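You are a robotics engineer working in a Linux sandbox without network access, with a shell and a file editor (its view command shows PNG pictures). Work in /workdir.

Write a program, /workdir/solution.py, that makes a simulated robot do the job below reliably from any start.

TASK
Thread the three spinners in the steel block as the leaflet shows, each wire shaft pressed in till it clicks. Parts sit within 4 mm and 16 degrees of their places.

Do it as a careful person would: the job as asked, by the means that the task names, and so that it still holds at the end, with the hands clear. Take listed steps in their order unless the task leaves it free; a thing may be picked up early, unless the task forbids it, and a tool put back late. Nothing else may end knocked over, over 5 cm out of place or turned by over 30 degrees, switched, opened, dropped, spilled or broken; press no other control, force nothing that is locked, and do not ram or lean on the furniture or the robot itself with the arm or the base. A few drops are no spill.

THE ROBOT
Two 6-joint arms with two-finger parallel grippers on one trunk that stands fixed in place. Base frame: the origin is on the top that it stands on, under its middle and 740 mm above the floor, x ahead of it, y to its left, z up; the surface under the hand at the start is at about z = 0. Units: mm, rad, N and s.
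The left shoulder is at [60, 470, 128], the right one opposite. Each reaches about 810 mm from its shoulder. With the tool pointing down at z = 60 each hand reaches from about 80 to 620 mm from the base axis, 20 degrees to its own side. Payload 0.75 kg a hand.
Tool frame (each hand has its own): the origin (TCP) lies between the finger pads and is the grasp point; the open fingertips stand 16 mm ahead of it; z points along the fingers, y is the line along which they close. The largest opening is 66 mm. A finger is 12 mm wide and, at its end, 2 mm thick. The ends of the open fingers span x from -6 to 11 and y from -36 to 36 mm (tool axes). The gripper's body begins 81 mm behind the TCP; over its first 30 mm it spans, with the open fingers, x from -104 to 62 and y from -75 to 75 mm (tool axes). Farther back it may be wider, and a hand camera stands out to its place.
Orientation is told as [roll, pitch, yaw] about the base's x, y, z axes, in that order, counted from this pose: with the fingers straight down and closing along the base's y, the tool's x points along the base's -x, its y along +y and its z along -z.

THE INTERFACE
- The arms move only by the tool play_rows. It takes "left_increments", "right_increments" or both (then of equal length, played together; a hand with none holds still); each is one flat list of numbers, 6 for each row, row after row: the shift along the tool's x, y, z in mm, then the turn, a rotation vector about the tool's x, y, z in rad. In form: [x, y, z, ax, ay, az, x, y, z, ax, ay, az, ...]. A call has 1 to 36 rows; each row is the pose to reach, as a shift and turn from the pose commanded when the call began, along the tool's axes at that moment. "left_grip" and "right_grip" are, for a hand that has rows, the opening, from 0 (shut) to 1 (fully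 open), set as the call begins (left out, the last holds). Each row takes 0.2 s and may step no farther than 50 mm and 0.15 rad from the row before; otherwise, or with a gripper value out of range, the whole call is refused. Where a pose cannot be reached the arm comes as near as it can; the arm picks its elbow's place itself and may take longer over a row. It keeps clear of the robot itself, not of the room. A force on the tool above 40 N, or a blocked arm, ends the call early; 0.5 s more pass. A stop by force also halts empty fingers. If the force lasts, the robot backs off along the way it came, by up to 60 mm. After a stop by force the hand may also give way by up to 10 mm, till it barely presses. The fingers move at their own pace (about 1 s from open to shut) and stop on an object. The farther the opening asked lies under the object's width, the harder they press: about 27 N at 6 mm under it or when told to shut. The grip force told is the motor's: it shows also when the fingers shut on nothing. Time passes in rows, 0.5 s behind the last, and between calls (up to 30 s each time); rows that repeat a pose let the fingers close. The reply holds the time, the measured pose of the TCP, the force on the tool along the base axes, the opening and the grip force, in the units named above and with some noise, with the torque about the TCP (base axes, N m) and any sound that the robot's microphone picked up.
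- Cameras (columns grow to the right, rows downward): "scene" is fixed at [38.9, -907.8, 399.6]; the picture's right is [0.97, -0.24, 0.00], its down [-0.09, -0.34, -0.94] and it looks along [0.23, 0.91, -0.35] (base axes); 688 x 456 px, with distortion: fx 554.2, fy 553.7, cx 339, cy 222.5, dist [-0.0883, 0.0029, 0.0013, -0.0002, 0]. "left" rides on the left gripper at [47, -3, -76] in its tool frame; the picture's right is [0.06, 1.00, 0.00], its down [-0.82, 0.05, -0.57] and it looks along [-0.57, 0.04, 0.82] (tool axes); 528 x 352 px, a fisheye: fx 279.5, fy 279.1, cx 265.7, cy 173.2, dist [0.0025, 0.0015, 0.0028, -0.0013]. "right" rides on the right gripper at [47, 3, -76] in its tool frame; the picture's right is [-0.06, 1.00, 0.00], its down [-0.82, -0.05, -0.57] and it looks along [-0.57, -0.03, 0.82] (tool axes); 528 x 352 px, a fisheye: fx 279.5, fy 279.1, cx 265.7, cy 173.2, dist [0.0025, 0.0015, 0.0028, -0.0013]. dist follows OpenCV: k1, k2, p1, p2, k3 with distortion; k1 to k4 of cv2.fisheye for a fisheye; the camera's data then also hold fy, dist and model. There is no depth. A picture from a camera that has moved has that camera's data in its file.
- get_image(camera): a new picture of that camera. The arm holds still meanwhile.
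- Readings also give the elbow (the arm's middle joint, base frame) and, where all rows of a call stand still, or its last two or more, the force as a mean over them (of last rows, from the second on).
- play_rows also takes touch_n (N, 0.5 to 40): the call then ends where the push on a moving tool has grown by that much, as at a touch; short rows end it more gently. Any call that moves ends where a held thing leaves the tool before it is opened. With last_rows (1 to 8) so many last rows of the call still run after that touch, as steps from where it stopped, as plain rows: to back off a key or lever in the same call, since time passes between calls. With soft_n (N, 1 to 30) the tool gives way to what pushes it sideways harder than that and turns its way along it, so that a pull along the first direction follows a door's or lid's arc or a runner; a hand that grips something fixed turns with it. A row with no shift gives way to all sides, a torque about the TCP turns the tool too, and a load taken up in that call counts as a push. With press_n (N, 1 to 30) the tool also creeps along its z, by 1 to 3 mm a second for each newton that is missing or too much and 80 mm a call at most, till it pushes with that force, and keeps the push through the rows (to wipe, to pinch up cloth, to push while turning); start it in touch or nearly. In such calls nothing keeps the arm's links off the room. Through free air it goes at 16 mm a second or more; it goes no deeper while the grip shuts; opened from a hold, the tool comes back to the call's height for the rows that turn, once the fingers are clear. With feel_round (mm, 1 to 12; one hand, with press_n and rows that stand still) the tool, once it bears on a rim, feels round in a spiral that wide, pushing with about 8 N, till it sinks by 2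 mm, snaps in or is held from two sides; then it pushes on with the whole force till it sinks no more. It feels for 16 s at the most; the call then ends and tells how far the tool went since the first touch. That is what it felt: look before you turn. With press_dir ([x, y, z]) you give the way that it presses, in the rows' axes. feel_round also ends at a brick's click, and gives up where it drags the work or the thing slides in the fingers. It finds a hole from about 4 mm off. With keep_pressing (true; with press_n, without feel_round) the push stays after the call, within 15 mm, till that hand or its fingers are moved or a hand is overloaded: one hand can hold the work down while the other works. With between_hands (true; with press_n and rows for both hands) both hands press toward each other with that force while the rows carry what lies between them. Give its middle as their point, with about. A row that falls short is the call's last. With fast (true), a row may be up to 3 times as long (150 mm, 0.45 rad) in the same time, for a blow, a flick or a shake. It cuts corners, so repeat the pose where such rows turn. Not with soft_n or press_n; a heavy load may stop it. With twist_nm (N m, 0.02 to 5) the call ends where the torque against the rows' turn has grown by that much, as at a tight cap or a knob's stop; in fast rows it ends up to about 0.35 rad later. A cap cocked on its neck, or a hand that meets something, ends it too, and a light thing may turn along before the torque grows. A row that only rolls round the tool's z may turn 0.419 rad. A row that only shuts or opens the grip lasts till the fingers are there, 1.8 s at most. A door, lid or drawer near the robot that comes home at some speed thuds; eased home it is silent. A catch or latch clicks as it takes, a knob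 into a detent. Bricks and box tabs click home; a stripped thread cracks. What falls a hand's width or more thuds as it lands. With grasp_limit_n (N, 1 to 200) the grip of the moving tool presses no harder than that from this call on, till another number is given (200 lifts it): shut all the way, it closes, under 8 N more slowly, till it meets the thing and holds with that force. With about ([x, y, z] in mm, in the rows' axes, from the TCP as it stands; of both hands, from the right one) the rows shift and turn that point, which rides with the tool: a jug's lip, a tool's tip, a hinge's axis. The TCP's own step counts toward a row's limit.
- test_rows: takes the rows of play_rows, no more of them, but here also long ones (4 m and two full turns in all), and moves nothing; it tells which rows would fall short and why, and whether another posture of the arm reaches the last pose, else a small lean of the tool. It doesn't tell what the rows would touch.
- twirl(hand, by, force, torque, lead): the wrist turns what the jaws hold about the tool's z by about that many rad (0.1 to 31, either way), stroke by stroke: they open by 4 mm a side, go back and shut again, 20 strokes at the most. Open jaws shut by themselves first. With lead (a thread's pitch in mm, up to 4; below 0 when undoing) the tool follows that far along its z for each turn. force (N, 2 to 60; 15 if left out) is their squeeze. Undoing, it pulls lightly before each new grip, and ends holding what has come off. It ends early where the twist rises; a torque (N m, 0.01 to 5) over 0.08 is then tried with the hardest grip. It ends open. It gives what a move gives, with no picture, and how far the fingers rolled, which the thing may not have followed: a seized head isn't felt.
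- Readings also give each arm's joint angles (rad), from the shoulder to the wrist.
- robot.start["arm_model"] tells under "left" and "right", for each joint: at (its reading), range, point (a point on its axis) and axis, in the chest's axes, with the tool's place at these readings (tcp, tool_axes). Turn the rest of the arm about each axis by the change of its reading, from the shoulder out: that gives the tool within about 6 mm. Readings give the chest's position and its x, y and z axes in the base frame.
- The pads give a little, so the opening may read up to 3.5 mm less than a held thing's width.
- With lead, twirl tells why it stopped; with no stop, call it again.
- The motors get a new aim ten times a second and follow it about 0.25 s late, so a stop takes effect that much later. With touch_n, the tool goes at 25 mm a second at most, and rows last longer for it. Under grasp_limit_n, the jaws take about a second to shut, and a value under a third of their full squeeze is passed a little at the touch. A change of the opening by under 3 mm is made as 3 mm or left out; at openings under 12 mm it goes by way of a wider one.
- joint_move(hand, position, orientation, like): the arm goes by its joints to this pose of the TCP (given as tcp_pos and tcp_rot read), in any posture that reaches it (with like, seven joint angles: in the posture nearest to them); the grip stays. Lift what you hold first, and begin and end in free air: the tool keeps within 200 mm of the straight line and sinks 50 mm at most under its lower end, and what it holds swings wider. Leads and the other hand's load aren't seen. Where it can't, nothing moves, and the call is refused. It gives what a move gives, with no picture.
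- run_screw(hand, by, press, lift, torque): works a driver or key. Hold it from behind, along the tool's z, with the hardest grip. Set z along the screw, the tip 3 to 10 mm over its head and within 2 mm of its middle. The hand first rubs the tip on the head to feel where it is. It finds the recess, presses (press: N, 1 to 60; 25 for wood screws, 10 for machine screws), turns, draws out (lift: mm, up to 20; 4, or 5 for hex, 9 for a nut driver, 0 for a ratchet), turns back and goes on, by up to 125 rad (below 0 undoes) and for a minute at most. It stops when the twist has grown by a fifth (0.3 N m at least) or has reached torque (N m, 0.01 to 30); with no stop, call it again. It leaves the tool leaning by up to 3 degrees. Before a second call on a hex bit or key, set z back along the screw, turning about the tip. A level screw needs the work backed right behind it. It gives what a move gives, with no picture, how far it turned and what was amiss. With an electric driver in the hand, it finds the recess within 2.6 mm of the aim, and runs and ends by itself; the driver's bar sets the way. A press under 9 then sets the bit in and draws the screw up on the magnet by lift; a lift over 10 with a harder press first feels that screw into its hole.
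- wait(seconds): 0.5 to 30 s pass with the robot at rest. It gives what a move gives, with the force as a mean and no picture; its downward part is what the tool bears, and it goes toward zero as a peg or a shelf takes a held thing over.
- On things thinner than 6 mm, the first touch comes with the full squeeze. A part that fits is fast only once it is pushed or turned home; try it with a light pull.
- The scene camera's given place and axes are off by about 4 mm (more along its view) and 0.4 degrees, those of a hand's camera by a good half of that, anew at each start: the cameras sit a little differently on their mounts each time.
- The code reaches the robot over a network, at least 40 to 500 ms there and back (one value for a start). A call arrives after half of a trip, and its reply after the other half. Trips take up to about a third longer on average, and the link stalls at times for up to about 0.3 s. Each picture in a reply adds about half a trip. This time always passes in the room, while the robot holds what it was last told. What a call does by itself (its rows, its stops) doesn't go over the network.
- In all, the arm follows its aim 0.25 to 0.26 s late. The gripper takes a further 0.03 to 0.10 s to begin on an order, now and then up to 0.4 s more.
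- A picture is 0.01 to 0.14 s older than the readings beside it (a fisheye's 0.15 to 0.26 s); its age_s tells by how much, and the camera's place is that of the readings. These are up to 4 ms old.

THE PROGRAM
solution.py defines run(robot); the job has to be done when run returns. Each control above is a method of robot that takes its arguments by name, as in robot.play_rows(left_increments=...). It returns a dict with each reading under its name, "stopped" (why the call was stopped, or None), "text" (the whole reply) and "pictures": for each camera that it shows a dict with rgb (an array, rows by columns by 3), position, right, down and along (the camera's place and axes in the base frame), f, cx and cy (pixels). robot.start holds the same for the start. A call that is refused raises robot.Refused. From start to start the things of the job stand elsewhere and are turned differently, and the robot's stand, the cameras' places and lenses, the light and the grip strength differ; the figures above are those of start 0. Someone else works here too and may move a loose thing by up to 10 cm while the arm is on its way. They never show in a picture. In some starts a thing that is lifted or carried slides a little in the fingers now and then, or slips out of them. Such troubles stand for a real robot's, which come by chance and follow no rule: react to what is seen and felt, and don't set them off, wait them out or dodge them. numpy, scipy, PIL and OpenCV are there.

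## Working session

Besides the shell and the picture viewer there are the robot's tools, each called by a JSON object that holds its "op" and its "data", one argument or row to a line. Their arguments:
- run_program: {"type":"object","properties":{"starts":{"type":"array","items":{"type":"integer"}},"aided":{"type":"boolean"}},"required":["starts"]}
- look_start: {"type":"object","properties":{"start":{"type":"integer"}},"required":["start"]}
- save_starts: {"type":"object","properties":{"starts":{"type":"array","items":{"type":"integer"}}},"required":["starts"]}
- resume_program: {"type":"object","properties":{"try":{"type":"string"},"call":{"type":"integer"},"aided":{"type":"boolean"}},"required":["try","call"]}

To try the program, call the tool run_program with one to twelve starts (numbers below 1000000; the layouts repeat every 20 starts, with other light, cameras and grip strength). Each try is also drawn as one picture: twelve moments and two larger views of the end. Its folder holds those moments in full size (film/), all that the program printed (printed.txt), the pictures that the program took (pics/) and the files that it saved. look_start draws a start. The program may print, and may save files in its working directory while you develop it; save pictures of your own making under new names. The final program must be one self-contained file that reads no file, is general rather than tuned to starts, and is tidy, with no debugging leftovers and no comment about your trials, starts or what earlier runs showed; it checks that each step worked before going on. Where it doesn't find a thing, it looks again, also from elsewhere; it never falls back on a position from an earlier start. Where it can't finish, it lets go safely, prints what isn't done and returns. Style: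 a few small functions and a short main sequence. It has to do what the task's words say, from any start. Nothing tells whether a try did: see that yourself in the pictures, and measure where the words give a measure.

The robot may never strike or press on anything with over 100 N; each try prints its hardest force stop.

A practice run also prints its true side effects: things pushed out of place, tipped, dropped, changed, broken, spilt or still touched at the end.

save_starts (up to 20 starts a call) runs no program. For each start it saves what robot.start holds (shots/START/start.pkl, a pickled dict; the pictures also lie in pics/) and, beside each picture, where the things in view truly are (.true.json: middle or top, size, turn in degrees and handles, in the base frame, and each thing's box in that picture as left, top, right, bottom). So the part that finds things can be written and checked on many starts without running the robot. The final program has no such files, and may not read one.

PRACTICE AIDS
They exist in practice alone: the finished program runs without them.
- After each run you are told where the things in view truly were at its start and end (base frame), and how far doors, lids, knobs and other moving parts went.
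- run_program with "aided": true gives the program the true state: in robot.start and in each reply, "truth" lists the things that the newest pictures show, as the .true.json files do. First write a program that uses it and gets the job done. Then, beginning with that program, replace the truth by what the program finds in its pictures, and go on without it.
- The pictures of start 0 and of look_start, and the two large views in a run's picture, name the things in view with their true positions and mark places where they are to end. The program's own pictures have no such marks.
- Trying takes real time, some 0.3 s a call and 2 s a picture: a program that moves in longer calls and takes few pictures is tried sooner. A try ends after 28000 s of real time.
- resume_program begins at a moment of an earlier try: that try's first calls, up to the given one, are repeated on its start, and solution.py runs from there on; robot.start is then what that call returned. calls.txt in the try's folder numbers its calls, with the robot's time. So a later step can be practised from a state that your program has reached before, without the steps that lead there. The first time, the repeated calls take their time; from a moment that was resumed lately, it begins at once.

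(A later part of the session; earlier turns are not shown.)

```bash
cd /workdir && ls && wc -l src/* && cat dev/m10.py && cat resume.txt 2>/dev/null; cat build.sh
```

```text
__pycache__
build.sh
dev
pics
runs
shots
solution.py
src
src_032
src_033
start0
tab.py
   121 src/10_kin.py
   111 src/20_cam.py
   152 src/30_hand.py
   107 src/40_calib.py
   185 src/50_room.py
   395 src/55_shapes.py
    17 src/58_recipe.py
    34 src/60_survey.py
   115 src/62_finding.py
    87 src/64_bench.py
   234 src/66_plan.py
   207 src/70_picking.py
   200 src/72_threading.py
   142 src/80_job.py
  2107 total

def run(robot):
    bench = Bench((Hand(robot, 'left'), Hand(robot, 'right')))
    try:
        if not resumed(robot, bench): get_ready(bench)
        checkpoint(bench)
        thing = max([t for t in bench.loose if t.shape is WEIGHT], key=lambda t: t.p[2])
        grasp = best_grasp(bench, [thing], lambda h: (lambda held: 30 * (held.axis[2] > -0.99)))
        grasp = look_and_plan(bench, grasp, lambda held: 30 * (held.axis[2] > -0.99))
        hand = grasp.hand
        hand.held = close_on(bench, grasp)
        p, R = hand.pose; pivot = thing.at(7 * UP)
        def to(rise, spin=(0, 0, 0), show=True):
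            T = turn(np.radians(spin)); goal = pivot + T @ (p - pivot) + rise * UP
            hand.line(goal, T @ R, step=2, learn=False)
            truth = robot.get_image(camera='scene')['truth'] if show else []
            note('   at', rise, spin, hand.pose[0] - goal, [(t['name'][-6:], t['centre'][2], t.get('tilt')) for t in truth if 'centre' in t and t['centre'][1] > 100 and t['centre'][1] < 240])
        to(0); to(4); to(8)
        for k in range(5):
            to(8, (0, 0, 50), False); to(8, (0, 0, -50))
        to(8); to(14); to(20); to(8); to(0)
        let_go(hand, p - BACK_OFF * R[:, 2])
    except Exception: note(traceback.format_exc()); print(traceback.format_exc()[-600:])
    finally: dump(bench)
#!/bin/bash
# ./build.sh [devmain.py]  -> solution.py ; lines that end in #D are for development only
cd /workdir
if [ -n "$1" ]; then cat src/[0-8]*.py dev/devhook.py "$1" > solution.py; else cat src/[0-9]*.py | grep -v '#D$' > solution.py; fi
python3 -m py_compile solution.py && wc -l solution.py
```

{"op": "resume_program", "data": {
  "try": "035_start156",
  "call": 62,
  "aided": true
}}

```text
start 156: the program ran to its end; ended at 238 s after 46 calls; force stops 0; side effects: none; picture: runs/036_start156/film.png
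truly, at the start (base frame, mm): steel threading block middle [289.0, -59.0, 11.0], turned 178.0 degrees; spinner skirt middle [346.0, 231.0, 36.0], turned 0.0 degrees; brass bullet weight middle [295.0, 173.0, 30.0], turned -172.0 degrees; spinner bead middle [261.0, -343.0, 26.0], turned -83.0 degrees; spinner bead middle [249.0, -252.0, 26.0], turned -83.0 degrees; spinner blade middle [431.0, -269.0, 11.0], turned -93.0 degrees; spinner bead middle [304.0, -268.0, 26.0], turned -83.0 degrees; spinner skirt middle [372.0, 172.0, 41.0], turned -89.0 degrees; brass bullet weight middle [295.0, 280.0, 25.0], turned 19.0 degrees; spinner bead middle [310.0, -314.0, 26.0], turned -83.0 degrees; spinner blade middle [273.0, -393.0, 9.0], turned 2.0 degrees; spinner bead middle [243.0, -207.0, 26.0], turned -83.0 degrees; spinner skirt middle [318.0, 400.0, 12.0], turned -35.0 degrees; brass bullet weight middle [384.0, 353.0, 7.0], turned -178.0 degrees; spinner bead middle [298.0, -223.0, 26.0], turned -83.0 degrees; spinner blade middle [337.0, -358.0, 11.0], turned -172.0 degrees
truly, at the end (base frame, mm): steel threading block middle [289.0, -59.0, 11.0], turned 178.0 degrees; spinner skirt middle [345.0, 232.0, 36.0], turned -1.0 degrees; brass bullet weight middle [294.0, 175.0, 32.0], turned -173.0 degrees; spinner bead middle [261.0, -343.0, 26.0], turned -83.0 degrees; spinner bead middle [249.0, -252.0, 26.0], turned -83.0 degrees; spinner blade middle [431.0, -269.0, 11.0], turned -93.0 degrees; spinner bead middle [304.0, -268.0, 26.0], turned -83.0 degrees; spinner skirt middle [371.0, 173.0, 41.0], turned -90.0 degrees; brass bullet weight middle [295.0, 282.0, 25.0], turned 18.0 degrees; spinner bead middle [310.0, -314.0, 26.0], turned -83.0 degrees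; spinner blade middle [273.0, -393.0, 9.0], turned 2.0 degrees; spinner bead middle [243.0, -207.0, 26.0], turned -83.0 degrees; brass bullet weight middle [384.0, 353.0, 7.0], turned -178.0 degrees; spinner bead middle [298.0, -223.0, 26.0], turned -83.0 degrees; spinner blade middle [337.0, -358.0, 11.0], turned -172.0 degrees; spinner bead middle [255.0, -298.0, 26.0], turned -83.0 degrees
```

```bash
cd /workdir && ls runs | tail -5; ls dev/resume.txt resume.txt 2>/dev/null; cat dev/devhook.py; cat src/70_picking.py
```

```text
034_start136
034_start138
034_start139
035_start156
036_start156
dev/resume.txt
import pickle, time, traceback, os
np.set_printoptions(precision=1, suppress=True, linewidth=250, floatmode='fixed')
SHOTS, LOG, FITS, POINTS, NOW = [], [], [], [], [0.0, 0]
LOGFILE = open('log.txt', 'w')
def note(*words, fits=()):
    print('%5.0f' % NOW[0], *words, *['#%d' % (len(FITS) + k) for k in range(len(fits))], file=LOGFILE, flush=True)
    for seen, views in fits:
        FITS.append(dict(shape=seen.shape.kind + ' ' + seen.shape.colour, points=seen.shape.points, p=seen.p.copy(), R=seen.R.copy(), score=seen.score, views=[(v.number, v.p.copy(), v.R.copy(), v.tool_p.copy(), v.tool_R.copy()) for v in views], word=str(words[0])))
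def grasp_text(g):
    held = g.thing.in_frame(g.p, g.R)
    return '%s %s at %s tilt %.0f cost %.1f w%.0f op%.0f lean %.0f slant %.0f pad %s' % (g.hand.name, g.thing.shape, g.thing.p, np.degrees(np.arccos(min(g.thing.axis[2], 1))), g.cost, g.site.width, g.opening, np.degrees(np.arctan2(-held.axis[0], -held.axis[2])), np.degrees(np.arccos(-g.R[2, 2])), held.at(g.site.touch.mean(0))[::2])
Grasp.__str__ = grasp_text
TRUTH = {}
_look = Hand.look
def _look2(self):
    get = self.robot.get_image
    def spy(**k):
        r = get(**k); TRUTH[len(SHOTS)] = r.get('truth'); return r
    class Proxy:
        get_image = staticmethod(spy)
    robot, self.robot = self.robot, Proxy
    try: v = _look(self)
    finally: self.robot = robot
    v.number = len(SHOTS); NOW[1] += 1
    SHOTS.append(dict(side=self.side, read=v.read, opening=v.opening, t=NOW[0]))
    return v
Hand.look = _look2
_read = Hand.read
def _logged(self, reply):
    _read(self, reply)
    if reply['t'] != NOW[0]: NOW[:] = reply['t'], NOW[1] + 1
    for line in reply.get('text', '').splitlines():
        if line.startswith(('heard', 'stopped')): note('   >>', line)
    LOG.append(dict(side=self.side, t=reply['t'], q=self.q.copy(), aim=getattr(self, 'going', self.q).copy(), F=np.r_[reply[self.name + '_force'], reply[self.name + '_moment']], lag=self.lag.copy(), op=self.opening, gf=reply[self.name + '_gripper_force']))
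Hand.read = _logged
_init = Hand.__init__
def _init2(self, robot, name):
    robot.start.setdefault('pictures', {})
    if name not in robot.start['pictures']: robot.start['pictures'][name] = dict(f=279.5, fy=279.1, cx=265.7, cy=173.2, dist=[0.0025, 0.0015, 0.0028, -0.0013])
    _init(self, robot, name)
Hand.__init__ = _init2
SHAPES = {str(x): x for st in STEPS for x in st.values()}
SHAPES.update({str(BOARD): BOARD, str(BLOCK): BLOCK})
def state_of(b):
    f = lambda x: (str(x.shape), x.p.copy(), x.R.copy())
    return dict(t=NOW[0], hands={h.side: dict(errors=h.errors, mounts=list(h.mounts), grey=h.grey, lag=h.lag.copy(), aim=h.aim.copy(), lens=h.lens.__dict__, arm=dict(h.arm.__dict__)) for h in b.hands},
                stacks={c: [f(x) for x in s] for c, s in b.stacks.items()}, loose=[f(x) for x in b.loose], boards={s: f(x) for s, x in b.boards.items()}, block=b.block and f(b.block), leaflet=b.leaflet and b.leaflet.__dict__)
def checkpoint(b): POINTS.append(state_of(b))
def dump(b): pickle.dump(dict(shots=SHOTS, log=LOG, fits=FITS, points=POINTS, truth=TRUTH, last=state_of(b)), open('D.pkl', 'wb'))
def restore(b, S):
    g = lambda x: Sighting(SHAPES.get(x[0], BLOCK), x[1], x[2])
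    for h in b.hands:
        d = dict(S['hands'][h.side]); h.lens.__dict__.update(d.pop('lens')); h.arm.__dict__.update(d.pop('arm')); h.__dict__.update(d); h.going = h.aim
    b.stacks = {c: [g(x) for x in s] for c, s in S['stacks'].items()}; b.loose = [g(x) for x in S['loose']]; b.boards = {s: g(x) for s, x in S['boards'].items()}; b.block = g(S['block'])
    b.leaflet = Slab(S['leaflet']['middle'], S['leaflet']['axes'], S['leaflet']['half'])
def resumed(robot, b):
    if robot.start['t'] < 5: return False
    S = min(pickle.load(open('/workdir/runs/%s/D.pkl' % open('/workdir/dev/resume.txt').read().strip(), 'rb'))['points'], key=lambda S: abs(S['t'] - robot.start['t']))
    note('resumed', S['t'], robot.start['t']); restore(b, S); return True


# ---------------------------------------------------------------- picking up and laying down

CLOSE_BLURS = (8, 6, 4, 3, 2, 1.5, 1, 1)
BACK_OFF = 26.0
# The share of a sure score that will do after one, two and three rounds of pictures.
LENIENCE = (1.0, 0.8, 0.6)


def sharpen(bench, thing, views):
    """A thing's pose as close pictures show it."""
    shape, standing = thing.shape, thing.axis[2] > 0.98
    on_wire = any(stack and stack[0] is not thing and np.linalg.norm((thing.p - stack[0].p)[:2]) < 5 for stack in bench.stacks.values())
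    views = bench.unhidden(views, thing.middle, but=thing)
    swivel = 0.2 if not standing else {'skirt': 0.06, 'blade': (0.02, 0.02, 0.2)}.get(shape.kind, 0.003)
    options = dict(shift=6.0, swivel=swivel, blurs=CLOSE_BLURS)
    guess = upright(thing, thing.p[2]) if standing and shape.kind != 'skirt' else thing
    seen = best_fit([guess], views, **options)
    if on_wire and seen.score < 1.5 * shape.sure_score:
        seen = max(seen, find_on_wire(shape, thing.p, thing.p[2] + np.array([-5, 0, 5]), views), key=lambda s: s.score)
    elif not on_wire and (seen.score < shape.sure_score or shape.kind == 'blade'):
        guesses = [Sighting(shape, guess.p + shift, guess.R) for shift in grid((-7, 0, 7), (-7, 0, 7), 0)]
        seen = best_fit(guesses + [identify(shape, thing.middle, views)], views, **options)
    note('  sharpen', shape, 'score %.2f match %.2f' % (seen.score, seen.match), 'moved', seen.middle - thing.middle, 'turned %.1f' % np.degrees(np.linalg.norm(rotvec(seen.R @ thing.R.T))), 'tilt %.1f' % np.degrees(np.arccos(min(seen.axis[2], 1))), 'low %.1f' % seen.at(shape.points)[:, 2].min(), fits=[(seen, views)])  #D
    return seen


def sight_held(hand, views):
    """Updates the pose of the thing in the fingers. One camera hardly sees it swing, so that takes clear evidence."""
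    held, site, views = hand.held.anchor, hand.held.site, [view.in_hand() for view in views]
    if hand.opening < 0.3 * site.width:
        raise Stopped(f'the {held.shape} has left the fingers')
    up, pads = unit(hand.pose[1][2] * [1, 0, 1]), held.at(site.middle)
    options = dict(axes=np.c_[np.cross([0, 1, 0], up), [0, 1, 0], up], pivot=site.middle)
    seen = best_fit([held], views, shift=(0.35, 0.4, 1.2), swivel=(0.03, 0.003, 0.1), blurs=CLOSE_BLURS[2:], **options)
    guesses = [Sighting(held.shape, pads + R @ (held.p - pads) - drop * up, R @ held.R)
               for R in about(1, np.radians((-50, -25, 0, 25, 50))) for drop in (0, 4)]
    other = best_fit(guesses, views, shift=(1.0, 0.6, 3.0), swivel=(0.04, 0.3, 0.1), blurs=CLOSE_BLURS, **options)
    note('   loose score %.2f match %.2f' % (other.score, other.match), 'moved', (other.at(site.middle) - pads) @ options['axes'], 'turned', np.degrees(rotvec(other.R @ held.R.T)) @ options['axes'], 'TAKEN' * int(other.score > 1.3 * seen.score + 0.04))  #D
    if other.score > 1.3 * seen.score + 0.04:
        seen = other  #D
        hand.held = Held(other, site)
    else:
        hand.held = Held(seen, site, held)
    note('  held score %.2f match %.2f' % (seen.score, seen.match), 'moved', (seen.at(site.middle) - pads) @ options['axes'], 'turned', np.degrees(rotvec(seen.R @ held.R.T)) @ options['axes'], 'y %.2f' % seen.at(site.middle)[1], 'lean %.0f' % np.degrees(np.arctan2(-seen.axis[0], -seen.axis[2])), 'op', hand.opening, fits=[(seen, views)])  #D


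def close_on(bench, grasp):
    """Goes to a planned grasp and shuts the fingers on the thing."""
    hand, back = grasp.hand, -grasp.R[:, 2]
    bench.room(hand).travel(hand.arm.inverse(grasp.p + BACK_OFF * back, grasp.R))
    hand.home_in(grasp.p, grasp.R, back, (17, 9, 4, 0), 0.9)
    hand.grip(0, 6, grasp_limit_n=grasp.site.force)
    note('  shut', hand.opening, 'off', (hand.pose[0] - grasp.p) @ grasp.R, np.degrees(rotvec(grasp.R.T @ hand.pose[1])))  #D
    if not -4 - 0.15 * grasp.site.width < hand.opening - grasp.site.width < 2:
        hand.grip(grasp.opening, 4)
        hand.line(grasp.p + BACK_OFF * back, grasp.R)
        raise Stopped(f'the fingers missed the {grasp.thing.shape}')
    held = Held(grasp.thing.in_frame(*hand.pose), grasp.site)
    note('  in hand y %.1f' % held.at(grasp.site.middle)[1], fits=[(held, [])])  #D
    held.p[1] -= held.at(grasp.site.middle)[1]
    return held


def look_and_plan(bench, grasp, onward):
    """Looks at a thing from beside its grasp and plans the grasp anew; again while in doubt, or if much has changed."""
    hand, thing, views, doubts = grasp.hand, grasp.thing, [], 0
    hand.grip(grasp.opening, 3)
    for _ in range(5):
        room = bench.room(hand)
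        views += room.pictures_from(viewpoints_beside(room, few(thing.balls), grasp.p - grasp.R @ (10, 0, 32), grasp.R, views))
        seen = sharpen(bench, thing, views)
        if seen.score < LENIENCE[doubts] * thing.shape.sure_score:
            doubts += 1
            if doubts == len(LENIENCE):
                break
            continue
        moved, thing.p, thing.R = np.linalg.norm(seen.middle - thing.middle), seen.p, seen.R
        before, grasp = grasp, plan_grasp(bench, hand, thing, onward, near=grasp.R)
        if grasp is None:
            raise Stopped(f'no way to grasp the {thing.shape}')
        note('  replanned', grasp)  #D
        if grasp.opening != before.opening:
            hand.grip(grasp.opening, 4)
        if moved > 7:
            views = []
        elif np.linalg.norm(rotvec(grasp.R @ before.R.T)) < 0.4 or len(views) > 4:
            return grasp
    bench.absent.append(thing)
    raise Stopped(f'the {thing.shape} is not where it was')


def lift_clear(bench, hand, thing):
    """Lifts the held thing, in short steps while a peg runs through it, and sees that the board stays behind."""
    (p, R), balls = hand.pose, bench.room(hand).balls
    through = balls[np.linalg.norm(balls[:, :2] - thing.p[:2], axis=1) < 5]
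    top = (through[:, 2] + through[:, 3]).max(initial=RACK_TOP if thing.shape is WIRE else 0) - thing.p[2]
    tight = top - MOUTH[thing.shape.kind] + 2 if thing.axis[2] > 0.95 else 0
    board = min(bench.boards.values(), key=lambda b: np.linalg.norm(b.p - thing.p))
    for rise in np.linspace(0, tight, max(int(tight / 5), 0) + 2)[1:] if tight > 0 else ():
        hand.line(p + rise * UP, R, step=2, learn=False)
        note('   lift', rise.round(), hand.pose[0] - p - rise * UP)  #D
    before = tight > 0 and np.linalg.norm((board.p - thing.p)[:2]) < 150 and hand.look()
    hand.line(p + max(top + 14, tight + 16, 32) * UP, R, step=7)
    after = hand.look()
    if before and has_come_along(before.without_held(), after.without_held(), board, thing.p):
        hand.line(p, R, step=3, learn=False)
        let_go(hand, p - BACK_OFF * R[:, 2])
        raise Stopped(f'the {thing.shape} sticks on its peg')
    return after


def pick_up(bench, grasp, onward):
    """Takes a loose thing and lifts it off whatever it is on."""
    grasp = look_and_plan(bench, grasp, onward)
    hand, thing = grasp.hand, grasp.thing
    hand.held = close_on(bench, grasp)
    bench.loose.remove(thing)
    sight_held(hand, [lift_clear(bench, hand, thing)])


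def resting_places(bench, hand):
    """Poses over the bare table for the held thing, the likely best first: in free room, its top toward the shoulder."""
    held, shape, room, arm = hand.held, hand.held.shape, bench.room(hand), hand.arm
    spots = grid(np.arange(150, 480, 30), np.arange(-480, 481, 30), 8)
    free = np.min([room.to_balls(spots, room.balls)] + [slab.gap(spots) for slab in room.slabs], 0)
    way = (arm.shoulder - spots)[:, :2]
    cost = np.where(free > 35, short_of(free, 70, 20) + ((np.linalg.norm(way, axis=1) - 390) / 80) ** 2, np.inf)
    cost += short_of(420, abs(spots[:, :2]).max(1), 30)
    tilts = np.radians([tilt for tilt, _ in RESTS[shape.kind]])
    askews = (0, -0.3, 0.3, -0.8, 0.8, -1.5, 1.5)
    k, swerve, tilt, askew, fall = grid(np.argsort(cost)[:14], np.arange(-9, 9) * np.pi / 9, tilts, askews, (1.5, 5)).T
    k = k.astype(int)
    axes = about(2, np.arctan2(way[k, 1], way[k, 0]) + swerve + np.pi * (tilt < 0)) @ about(1, tilt + askew)
    feet = spots[k] - apply(axes, shape.middle)
    feet[:, 2] = fall - (axes[:, 2] @ shape.points.T).min(1)
    q = arm.inverse(*held.tool_pose(feet, axes))
    total = cost[k] + room_cost(room, q, held.site.width + 8, -1.0) + arm.strain(q)
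    total += (tilt != 0) * (1 + 2 * swerve ** 2) + 1.5 * fall + 30 * abs(askew)
    return [Sighting(shape, feet[j], axes[j]) for j in np.argsort(total)[:12:2] if np.isfinite(total[j])]


def lay_down(bench, hand, rate=None):
    """Puts the held thing on the bare table; rate gives the cost of going on from a place."""
    held, places = hand.held, resting_places(bench, hand)
    if not places:
        raise Stopped(f'no place to lay the {held.shape} down')
    place = min(places, key=rate) if rate else places[0]
    p, R = held.tool_pose(place.p, place.R)
    note('  lay down', place.p, 'tilt %.0f' % np.degrees(np.arccos(place.axis[2])))  #D
    bench.room(hand).travel(hand.arm.inverse(p + 25 * UP, R))
    for above in (12, 5, 0):
        hand.line(p + above * UP, R, step=4, learn=above > 0)
    bench.loose.append(held.from_frame(*hand.pose))
    let_go(hand, p - BACK_OFF * R[:, 2])


def let_go(hand, away):
    """Opens the fingers and draws the TCP back to this point."""
    held, hand.held = hand.held, None
    hand.grip(held.site.width + 10, 4)
    hand.line(away, step=7)


def park(bench, hand):
    bench.room(hand).travel(parked(hand))


def best_grasp(bench, things, onward):
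    """The best grasp of any of these things, with the nearer hand if that does well; onward gives a hand's rating."""
    best = None
    for hand in sorted(bench.hands, key=lambda h: min(np.linalg.norm(t.p - h.arm.shoulder) for t in things)):
        if best is None or best.cost > 5:
            for thing in things:
                best = plan_grasp(bench, hand, thing, onward(hand), limit=best.cost if best else 25) or best
    return best


def fetch(bench, colour, shape):
    """Gets a thing into a hand in a way that lets it be threaded; one that lies awkwardly is laid elsewhere first."""
    def onward(hand):
        return threading_cost(bench, hand, colour)

    def rate(place):
        grasp = best_grasp(bench, [place], onward)
        return grasp.cost if grasp else np.inf

    for worst in (7.0, 11.0, 25.0):
        things = [thing for thing in bench.loose if thing.shape is shape]
        things = [thing for thing in things if np.linalg.norm((thing.p - bench.hole(colour))[:2]) < 5] or things
        if not things:
            raise Stopped(f'no {shape} in sight')
        grasp = best_grasp(bench, things, onward)
        note(' plan', grasp)  #D
        shift = None if grasp and grasp.cost < worst else best_grasp(bench, things, lambda hand: lambda held: 0.0)
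        if shift and not (grasp and grasp.cost < shift.cost + 2):
            note(' shift', shift)  #D
            pick_up(bench, shift, lambda held: 0.0)
            lay_down(bench, shift.hand, rate)
            park(bench, shift.hand)
        elif grasp:
            pick_up(bench, grasp, onward(grasp.hand))
            return grasp.hand
        else:
            break
    raise Stopped(f'no way to grasp the {shape}')
```

```bash
cd /workdir; cat runs/036_start156/log.txt | cut -c1-260
```

```text
  128 resumed 128.0 128.0
  137   sharpen brass weight score 0.44 match 0.48 moved [-0.0  0.8  1.9] turned 1.3 tilt 0.1 low 17.9 #0
  137   replanned left brass weight at [306.4 170.6  17.9] tilt 0 cost 0.2 w14 op27 lean -0 slant 0 pad [-0.0  8.0]
  153   shut 12.2 off [ 0.2 -0.7  0.9] [-0.1  0.1 -0.4]
  153   in hand y 0.7 #1
  155    at 0 (0, 0, 0) [ 0.0  0.1 -0.0] [(' skirt', 36.0, 0), ('weight', 30.0, 0), (' skirt', 41.0, 0)]
  157    at 4 (0, 0, 0) [-0.8  0.9 -2.8] [(' skirt', 37.0, 0), ('weight', 31.0, 0), (' skirt', 42.0, 0)]
  160    at 8 (0, 0, 0) [-0.4  0.8 -4.2] [(' skirt', 39.0, 1), ('weight', 34.0, 1), (' skirt', 43.0, 1)]
  164    at 8 (0, 0, 50) [-2.2  1.8 -5.6] []
  170    at 8 (0, 0, -50) [ 1.6  0.8 -3.1] [(' skirt', 39.0, 1), ('weight', 35.0, 1), (' skirt', 44.0, 1)]
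  176    at 8 (0, 0, 50) [-1.8  0.1 -3.8] []
  182    at 8 (0, 0, -50) [-0.3  2.6 -4.9] [(' skirt', 38.0, 1), ('weight', 33.0, 1), (' skirt', 42.0, 1)]
  189    at 8 (0, 0, 50) [-0.3 -1.0 -1.4] []
  195    at 8 (0, 0, -50) [-0.1  2.8 -4.2] [(' skirt', 38.0, 1), ('weight', 34.0, 1), (' skirt', 43.0, 1)]
  201    at 8 (0, 0, 50) [-0.3 -1.2 -0.2] []
  207    at 8 (0, 0, -50) [-0.1  2.5 -3.5] [(' skirt', 38.0, 1), ('weight', 35.0, 1), (' skirt', 43.0, 1)]
  213    at 8 (0, 0, 50) [ 0.9 -2.0  0.6] []
  219    at 8 (0, 0, -50) [ 1.2  1.6 -1.7] [(' skirt', 39.0, 1), ('weight', 36.0, 1), (' skirt', 43.0, 1)]
  223    at 8 (0, 0, 0) [-0.5  0.3 -0.2] [(' skirt', 40.0, 2), ('weight', 38.0, 1), (' skirt', 44.0, 2)]
  226    at 14 (0, 0, 0) [-0.5  0.4 -3.9] [(' skirt', 42.0, 3), ('weight', 40.0, 1), (' skirt', 46.0, 3)]
  229    at 20 (0, 0, 0) [-0.6  1.3 -6.8] [(' skirt', 44.0, 4), ('weight', 43.0, 1), (' skirt', 47.0, 4)]
  232    at 8 (0, 0, 0) [-1.4  1.6 -3.1] [(' skirt', 38.0, 1), ('weight', 35.0, 1), (' skirt', 42.0, 1)]
  234    at 0 (0, 0, 0) [-1.7  1.8  2.3] [(' skirt', 36.0, 0), ('weight', 32.0, 0), (' skirt', 41.0, 0)]
```

```bash
cd /workdir && cat src/30_hand.py src/50_room.py
```

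```text
# ---------------------------------------------------------------- one arm with its gripper and camera

FULL_OPENING = 66.0
# How far the command leads each joint when it turns down (first row) and up: at the start, and the bounds of what is learnt.
LAG = np.array([[-3.0, -38.0, -13.0, -4.0, -5.0, -4.0], [3.0, -4.0, 3.0, 4.0, 4.0, 4.0]]) * 1e-3
LAG_LEEWAY = np.array([6.0, 22.0, 18.0, 11.0, 11.0, 9.0]) * 1e-3


class Stopped(Exception):
    """A move ended early or went astray."""


class Hand:
    """Works in true joint angles (reading plus offset) and commands ahead of the joints' friction."""

    def __init__(self, robot, name):
        self.robot, self.name, self.side = robot, name, 1 if name == 'right' else -1
        self.arm, self.as_read, self.lens = Arm(self.side), Arm(self.side), Lens(robot.start['pictures'][name])
        self.errors, self.mounts, self.grey = np.zeros(12), [], None
        self.held, self.clicked, self.lag = None, False, LAG
        self.read(robot.start)
        self.aim = self.q.copy()

    def read(self, reply):
        """Takes in a reply; the joint readings are sharpened by the finer readings of the tool."""
        self.reply, self.opening = reply, reply[self.name + '_opening']
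        self.force = np.array(reply[self.name + '_force'], float)
        self.clicked |= any(line.startswith('heard') and ('snap' in line or 'click' in line)
                            for line in reply.get('text', '').splitlines())
        q = np.delete(reply[self.name + '_joint angles'], 2)
        self.read_p = np.array(reply[self.name + '_tcp_pos'], float)
        self.read_R = Rotation.from_euler('xyz', reply[self.name + '_tcp_rot']).as_matrix() @ TOOL_DOWN
        p, R = self.as_read.forward(q)[:2]
        weight = np.array([8.0] * 3 + [1000.0] * 3)
        J = self.as_read.jacobian(q) * weight[:, None]
        gap = np.r_[self.read_p - p, rotvec(self.read_R @ R.T)] * weight
        self.q = q + np.linalg.solve(J.T @ J + 1e6 * np.eye(6), J.T @ gap)

    @property
    def joints(self):
        return self.q + self.errors[:6]

    @property
    def pose(self):
        return self.arm.forward(self.joints)[:2]

    def mount(self):
        """The camera's true place and axes in the tool's frame."""
        mean = np.median(self.mounts, 0)
        axes = turn(mean[3:])
        return mean[:3] + axes @ self.errors[6:9], axes @ turn(self.errors[9:])

    def look(self):
        picture = self.robot.get_image(camera=self.name)['pictures'][self.name]
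        self.mounts.append(np.r_[(picture['position'] - self.read_p) @ self.read_R,
                                 rotvec(self.read_R.T @ camera_axes(picture))])
        return View(self, picture)

    def call(self, control, **arguments):
        try:
            self.read(control(**arguments))
        except self.robot.Refused as why:
            raise Stopped(f'refused: {why}') from why

    def sync(self):
        """Makes the commanded pose known again. The hand has to be in free air."""
        aim = self.q + self.lag.mean(0)
        p, R = self.as_read.forward(aim)[:2]
        angles = Rotation.from_matrix(R @ TOOL_DOWN).as_euler('xyz')
        self.call(self.robot.joint_move, hand=self.name, position=p.tolist(), orientation=angles.tolist(),
                  like=np.insert(aim, 2, 0).tolist())
        self.aim = aim

    def send(self, aims, **options):
        """Plays these commanded joint angles as rows, with more rows where a step is too long."""
        aims = np.vstack([self.aim, aims])
        p, R = self.as_read.forward(aims)[:2]
        size = np.maximum(np.linalg.norm(np.diff(p, axis=0), axis=1) / 44,
                          np.linalg.norm(rotvec(R[1:] @ flip(R[:-1])), axis=1) / 0.135)
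        aims = np.vstack([np.linspace(a, b, int(n) + 2)[1:] for a, b, n in zip(aims, aims[1:], size)])
        for part in np.array_split(aims, -(-len(aims) // 36)):
            p0, R0 = self.as_read.forward(self.aim)[:2]
            p, R = self.as_read.forward(part)[:2]
            rows = np.hstack([(p - p0) @ R0, rotvec(R0.T @ R)])
            self.going = part[-1]  #D
            self.call(self.robot.play_rows, **{self.name + '_increments': rows.ravel().tolist()}, **options)
            self.aim = part[-1]
            if self.reply['stopped']:
                self.aim = self.q.copy()
                raise Stopped(self.reply['stopped'])

    def follow(self, path, learn=True, hold=3, **options):
        """Moves through these true joint angles, a row each, and learns the friction from where it ends."""
        at, aim, way, aims = self.q, self.aim, np.zeros(6), []
        for q in np.asarray(path) - self.errors[:6]:
            moves = abs(q - at) > 8e-4
            way = np.where(moves, np.sign(q - at), way)
            at = np.where(moves, q, at)
            aim = np.where(moves, q + np.where(way > 0, self.lag[1], self.lag[0]), aim)
            aims.append(aim)
        first = np.asarray(path)[min(2, len(path) - 1)] - self.joints
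        taken_up = self.q + self.lag.mean(0) + 0.4 * np.sign(first) * np.diff(self.lag, axis=0)[0]
        start = self.q
        self.send([np.where(abs(first) > 8e-4, taken_up, self.aim)] + aims + [aim] * hold, **options)
        if learn:
            self.learn_lag(way, at - start)

    def learn_lag(self, way, travel):
        surprise = np.clip(self.aim - self.q - np.where(way > 0, self.lag[1], self.lag[0]), -0.012, 0.012)
        gain = np.where(way == 0, 0, np.where(abs(travel) > 0.008, 0.6, 0.25))
        change = gain * surprise * np.array([np.where(way < 0, 1, 0.4), np.where(way > 0, 1, 0.4)])
        self.lag = np.clip(self.lag + change, LAG - LAG_LEEWAY, LAG + LAG_LEEWAY)

    def swing(self, corners, step):
        """Goes through these postures, straight in joint space, easing in and out."""
        corners = np.vstack([self.joints, corners])
        dense = np.linspace(corners[:-1], corners[1:], 12, axis=1).reshape(-1, 6)
        p, R = self.arm.forward(dense)[:2]
        sizes = [np.linalg.norm(np.diff(p, axis=0), axis=1) / step, abs(np.diff(dense, axis=0)).max(1) / 0.14,
                 np.linalg.norm(rotvec(R[1:] @ flip(R[:-1])), axis=1) / 0.125]
        rows = np.r_[0, np.max(sizes, 0) + 1e-9].cumsum()
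        share = np.r_[0.5, np.ones(int(rows[-1])), 0.5].cumsum()
        self.follow(np.array([np.interp(share / share[-1] * rows[-1], rows, q) for q in dense.T]).T)

    def line(self, p, R=None, step=12.0, **options):
        """Takes the TCP straight to a pose, step mm a row."""
        p0, R0 = self.pose
        spin = np.zeros(3) if R is None else rotvec(R @ R0.T)
        rows = int(max(np.linalg.norm(p - p0) / step, np.linalg.norm(spin) / 0.08)) + 1
        share = np.arange(1, rows + 1)[:, None] / rows
        path = self.arm.inverse(p0 + share * (p - p0), turn(share * spin) @ R0)
        if not self.arm.allows(path, -0.02).all():
            raise Stopped('out of reach')
        self.follow(path, **options)

    def home_in(self, p, R, way, stops, within):
        """Comes up to a pose from this way, halting at each distance; again if it ends too far to the side."""
        for _ in range(4):
            for back in stops:
                self.line(p + back * way, R, step=6)
            aside = np.linalg.norm(np.cross(self.pose[0] - p, way))
            if aside < within:
                return
            stops = stops[-2:]
        if aside > within + 3.5:
            raise Stopped('something holds the hand back')

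    def grip(self, opening, rows=1, **options):
        rest = self.q + self.lag.mean(0) + 0.5 * (self.aim - self.q - self.lag.mean(0))
        self.send([rest] * rows, **{self.name + '_grip': float(np.clip(opening / FULL_OPENING, 0, 1))}, **options)




# ---------------------------------------------------------------- clearance of gripper and arm

def highest(normals, offsets, points):
    """How far each point lies outside the farthest of some planes."""
    heights = normals.astype(points.dtype) @ points.reshape(-1, 3).T
    heights += offsets.astype(points.dtype)[:, None]
    return heights.max(0).reshape(points.shape[:-1])


class Solid:
    """A convex piece of the gripper in the tool's frame; jaw tells which way it travels on opening."""

    def __init__(self, corners, jaw=0):
        hull = ConvexHull(corners)
        self.faces, self.jaw = np.unique(hull.equations.round(6), axis=0), jaw
        self.outline = np.unique(np.linspace(corners[:, None], corners[None], 5).reshape(-1, 3), axis=0)
        self.outline = self.outline[(abs(self.outline @ self.faces[:, :3].T + self.faces[:, 3]) < 0.01).sum(1) >= 2]

    def gap(self, points, opening):
        offset = self.faces[:, 3] - self.faces[:, 1] * self.jaw * opening / 2
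        return highest(self.faces[:, :3], offset, points)

    def hit(self, origin, rays, opening, margin):
        """How far along each ray this piece begins, grown by the margin; infinity where the ray misses."""
        height = self.faces[:, :3] @ (origin - [0, self.jaw * opening / 2, 0]) + self.faces[:, 3] - margin
        slope = rays @ self.faces[:, :3].T
        at = -height / np.where(slope == 0, 1e-9, slope)
        enter, leave = np.where(slope < 0, at, 0).max(-1), np.where(slope >= 0, at, np.inf).min(-1)
        return np.where(enter < leave, enter, np.inf)

    def edges(self, opening):
        return self.outline + [0, self.jaw * opening / 2, 0]


FINGERS = [Solid(corners * [1, jaw, 1], jaw) for corners in (
    np.vstack([grid((-5, 9.5), (0, 3), 16), grid((-30, 30), (0, 40), -73)]),
    grid((-30, 30), (14, 42), (-42, -73))) for jaw in (1, -1)]
GRIPPER = FINGERS + [Solid(grid((-25, 25), (-79, 79), (-103, -72))), Solid(grid((20, 64), (-12, 12), (-96, -71))),
                     Solid(grid((-121, -35), (-25, 25), (-143, -95))), Solid(grid((-42, 40), (-40, 40), (-235, -100)))]
FOREARM_RADIUS, LOAD_RADIUS = 47.0, 3.0
# About how far the gripper moves for one rad of each joint.
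LEVER = np.array([500.0, 500, 400, 200, 220, 130])


def rod(a, b, radius, spacing=5.0):
    """Balls (x, y, z, radius) along a line."""
    a, b = np.asarray(a, float), np.asarray(b, float)
    points = np.linspace(a, b, int(np.linalg.norm(b - a) / spacing) + 2)
    return np.c_[points, np.broadcast_to(radius, len(points))]


class Slab:
    """A box in the room: its middle, its axes and half its size."""

    def __init__(self, middle, axes, half):
        self.middle, self.axes, self.half = np.asarray(middle, float), axes, np.asarray(half, float)

    def gap(self, points):
        normals = np.vstack([self.axes.T, -self.axes.T])
        return highest(normals, -normals @ self.middle - np.tile(self.half, 2), points)


WALL = Slab((0, 1085, 0), np.eye(3), (2000, 500, 2000))


class Room:
    """What one hand has to keep clear of: balls (x, y, z, radius), slabs, the table and the robot."""

    def __init__(self, hand, other, balls=(), slabs=()):
        p, _, elbow, wrist = other.arm.forward(other.joints)
        robot = [rod((0, 0, 0), (-150, 0, 500), 60, 40), rod(other.arm.shoulder, elbow, 70, 50),
                 rod(elbow, wrist, 60, 50), rod(wrist, p, 110, 50), np.r_[hand.arm.shoulder - 40 * UP, 70][None]]
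        self.hand, self.balls, self.slabs = hand, np.vstack(robot + list(balls)), [WALL] + list(slabs)
        self.sunk = 0.0

    def to_slabs(self, points):
        points = points + self.sunk * UP
        return np.min([points[..., 2]] + [s.gap(points) for s in self.slabs], 0)

    def to_balls(self, points, balls):
        return (cdist(points.reshape(-1, 3), balls[:, :3]) - balls[:, 3]).min(1, initial=99).reshape(points.shape[:-1])

    def gaps(self, q, opening, load=None):
        """For each posture: the least gap of the fingers with their load (points in the tool's frame), and of the rest."""
        p, R, elbow, wrist = self.hand.arm.forward(q)
        near = self.balls[cdist((p + wrist) / 2, self.balls[:, :3]).min(0) < 220 + self.balls[:, 3]]
        local, radii = ((near[:, :3] - p[:, None]) @ R).astype(np.float32), near[:, 3].astype(np.float32)
        gaps = [np.minimum((solid.gap(local, opening) - radii).min(1, initial=99),
                           self.to_slabs(p[:, None] + solid.edges(opening) @ flip(R)).min(1)) for solid in GRIPPER]
        forearm = np.linspace(elbow, wrist, 9, axis=1)
        gaps.append(np.minimum(self.to_balls(forearm, self.balls[self.balls[:, 2] + self.balls[:, 3] > 60]),
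                               self.to_slabs(forearm)).min(1) - FOREARM_RADIUS)
        front = np.minimum(gaps[0], gaps[1])
        if load is not None:
            points = p[:, None] + load @ flip(R)
            front = np.minimum(front, np.minimum(self.to_balls(points, near), self.to_slabs(points)).min(1) - LOAD_RADIUS)
        return front, np.min(gaps[2:], 0)

    def room_at(self, q, opening, load=None, margin=0.02):
        """The least gap of anything on the arm; far below zero outside the arm's limits."""
        fine, gap = self.hand.arm.allows(q, margin), np.full(len(q), -99.0)
        if fine.any():
            front, rest = self.gaps(q[fine], opening, load)
            gap[fine] = np.minimum(front, rest - 4)
        return gap

    def route(self, goal, wanted):
        """Postures to pass on the way to a goal, with more room the farther they are from both ends; or None."""
        ends, opening, load = np.array([self.hand.joints, goal]), self.hand.opening, self.hand.held and self.hand.held.load()
        margin = min(np.minimum(ends - JOINT_LOW, JOINT_HIGH - ends).min() - 0.02, 0.02)
        at_ends = self.room_at(ends, opening, load, margin)
        p, R = self.hand.arm.forward(ends)[:2]

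        def free(q):
            away = cdist(q * LEVER, ends * LEVER)
            least = np.minimum(wanted, (at_ends - 1 + 0.08 * away).min(1))
            return self.room_at(q, opening, load, margin) > np.where(away.min(1) < 150, least, np.maximum(least, 0))

        raised = [np.r_[waist, 0.0, 1.35, end[3:]] for waist in (*ends[:, 0], 0.8) for end in ends]
        above = np.vstack(raised + [self.hand.arm.inverse(p + rise * UP - back * R[..., 2], R)
                                    for rise in (0, 25, 60, 120, 200) for back in (0, 40) if rise or back])
        way = shortest_way(np.vstack([ends, above[free(above)]]), free)
        return grown_way(ends, free) if way is None else way

    def travel(self, goal):
        for wanted, step in ((22.0, 36.0), (12.0, 24.0), (6.0, 14.0), (2.5, 8.0)):
            way = self.route(goal, wanted)
            if way is not None:
                note('  narrow way', wanted) if wanted < 20 else 0  #D
                return self.hand.swing(way, step)
        note('  no way', self.hand.joints * 57.3, goal * 57.3, self.gaps(np.array([self.hand.joints, goal]), self.hand.opening, self.hand.held and self.hand.held.load()), self.hand.pose[0], self.hand.arm.forward(goal)[0])  #D
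        raise Stopped('no free way')

    def pictures_from(self, postures):
        views = []
        for q in postures:
            self.travel(q)
            views.append(self.hand.look())
        return views


def passable(a, b, free):
    return free(np.linspace(a, b, int(np.linalg.norm((b - a) * LEVER) / 12) + 3)[1:-1]).all()


def shortest_way(nodes, free, known=()):
    """The nodes after the first on the shortest free way to the second; links are checked only as they come up."""
    length, checked = cdist(nodes * LEVER, nodes * LEVER) + 30, set(known)
    while True:
        before = sparse.csgraph.dijkstra(length, indices=1, return_predecessors=True)[1]
        if before[0] < 0:
            return None
        way = [0]
        while way[-1] != 1:
            way.append(before[way[-1]])
        for a, b in zip(way, way[1:]):
            if (a, b) not in checked and not passable(nodes[a], nodes[b], free):
                length[a, b] = length[b, a] = 0
                break
            checked.add((a, b))
        else:
            return nodes[way[1:]]


def grown_way(ends, free, rounds=120):
    """A way between two postures, found by growing a tree of free steps from each till they meet; or None."""
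    rng, trees = np.random.default_rng(0), [[[end]] for end in ends]
    for k in range(rounds):
        tips = [np.array([branch[-1] for branch in tree]) for tree in trees]
        own, other = tips[k % 2], tips[1 - k % 2]
        aims = rng.choice(np.vstack(tips), 10) + rng.normal(size=(10, 6)) * rng.uniform(40, 300) / LEVER
        nearest = cdist(aims * LEVER, own * LEVER).argmin(1)
        steps = own[nearest] + unit((aims - own[nearest]) * LEVER) / LEVER * np.arange(12, 121, 12)[:, None, None]
        counts = free(steps.reshape(-1, 6)).reshape(-1, 10).cumprod(0).sum(0)
        grown = [trees[k % 2][nearest[j]] + [steps[counts[j] - 1, j]] for j in np.flatnonzero(counts)]
        trees[k % 2] += grown
        for branch in grown[:3]:
            met = trees[1 - k % 2][np.linalg.norm((other - branch[-1]) * LEVER, axis=1).argmin()]
            if passable(branch[-1], met[-1], free):
                inner = (branch + met[::-1])[::-1 if k % 2 else 1][1:-1]
                order = [0, *range(2, len(inner) + 2), 1]
                return shortest_way(np.vstack([ends, inner]), free, zip(order, order[1:]))
    return None
```

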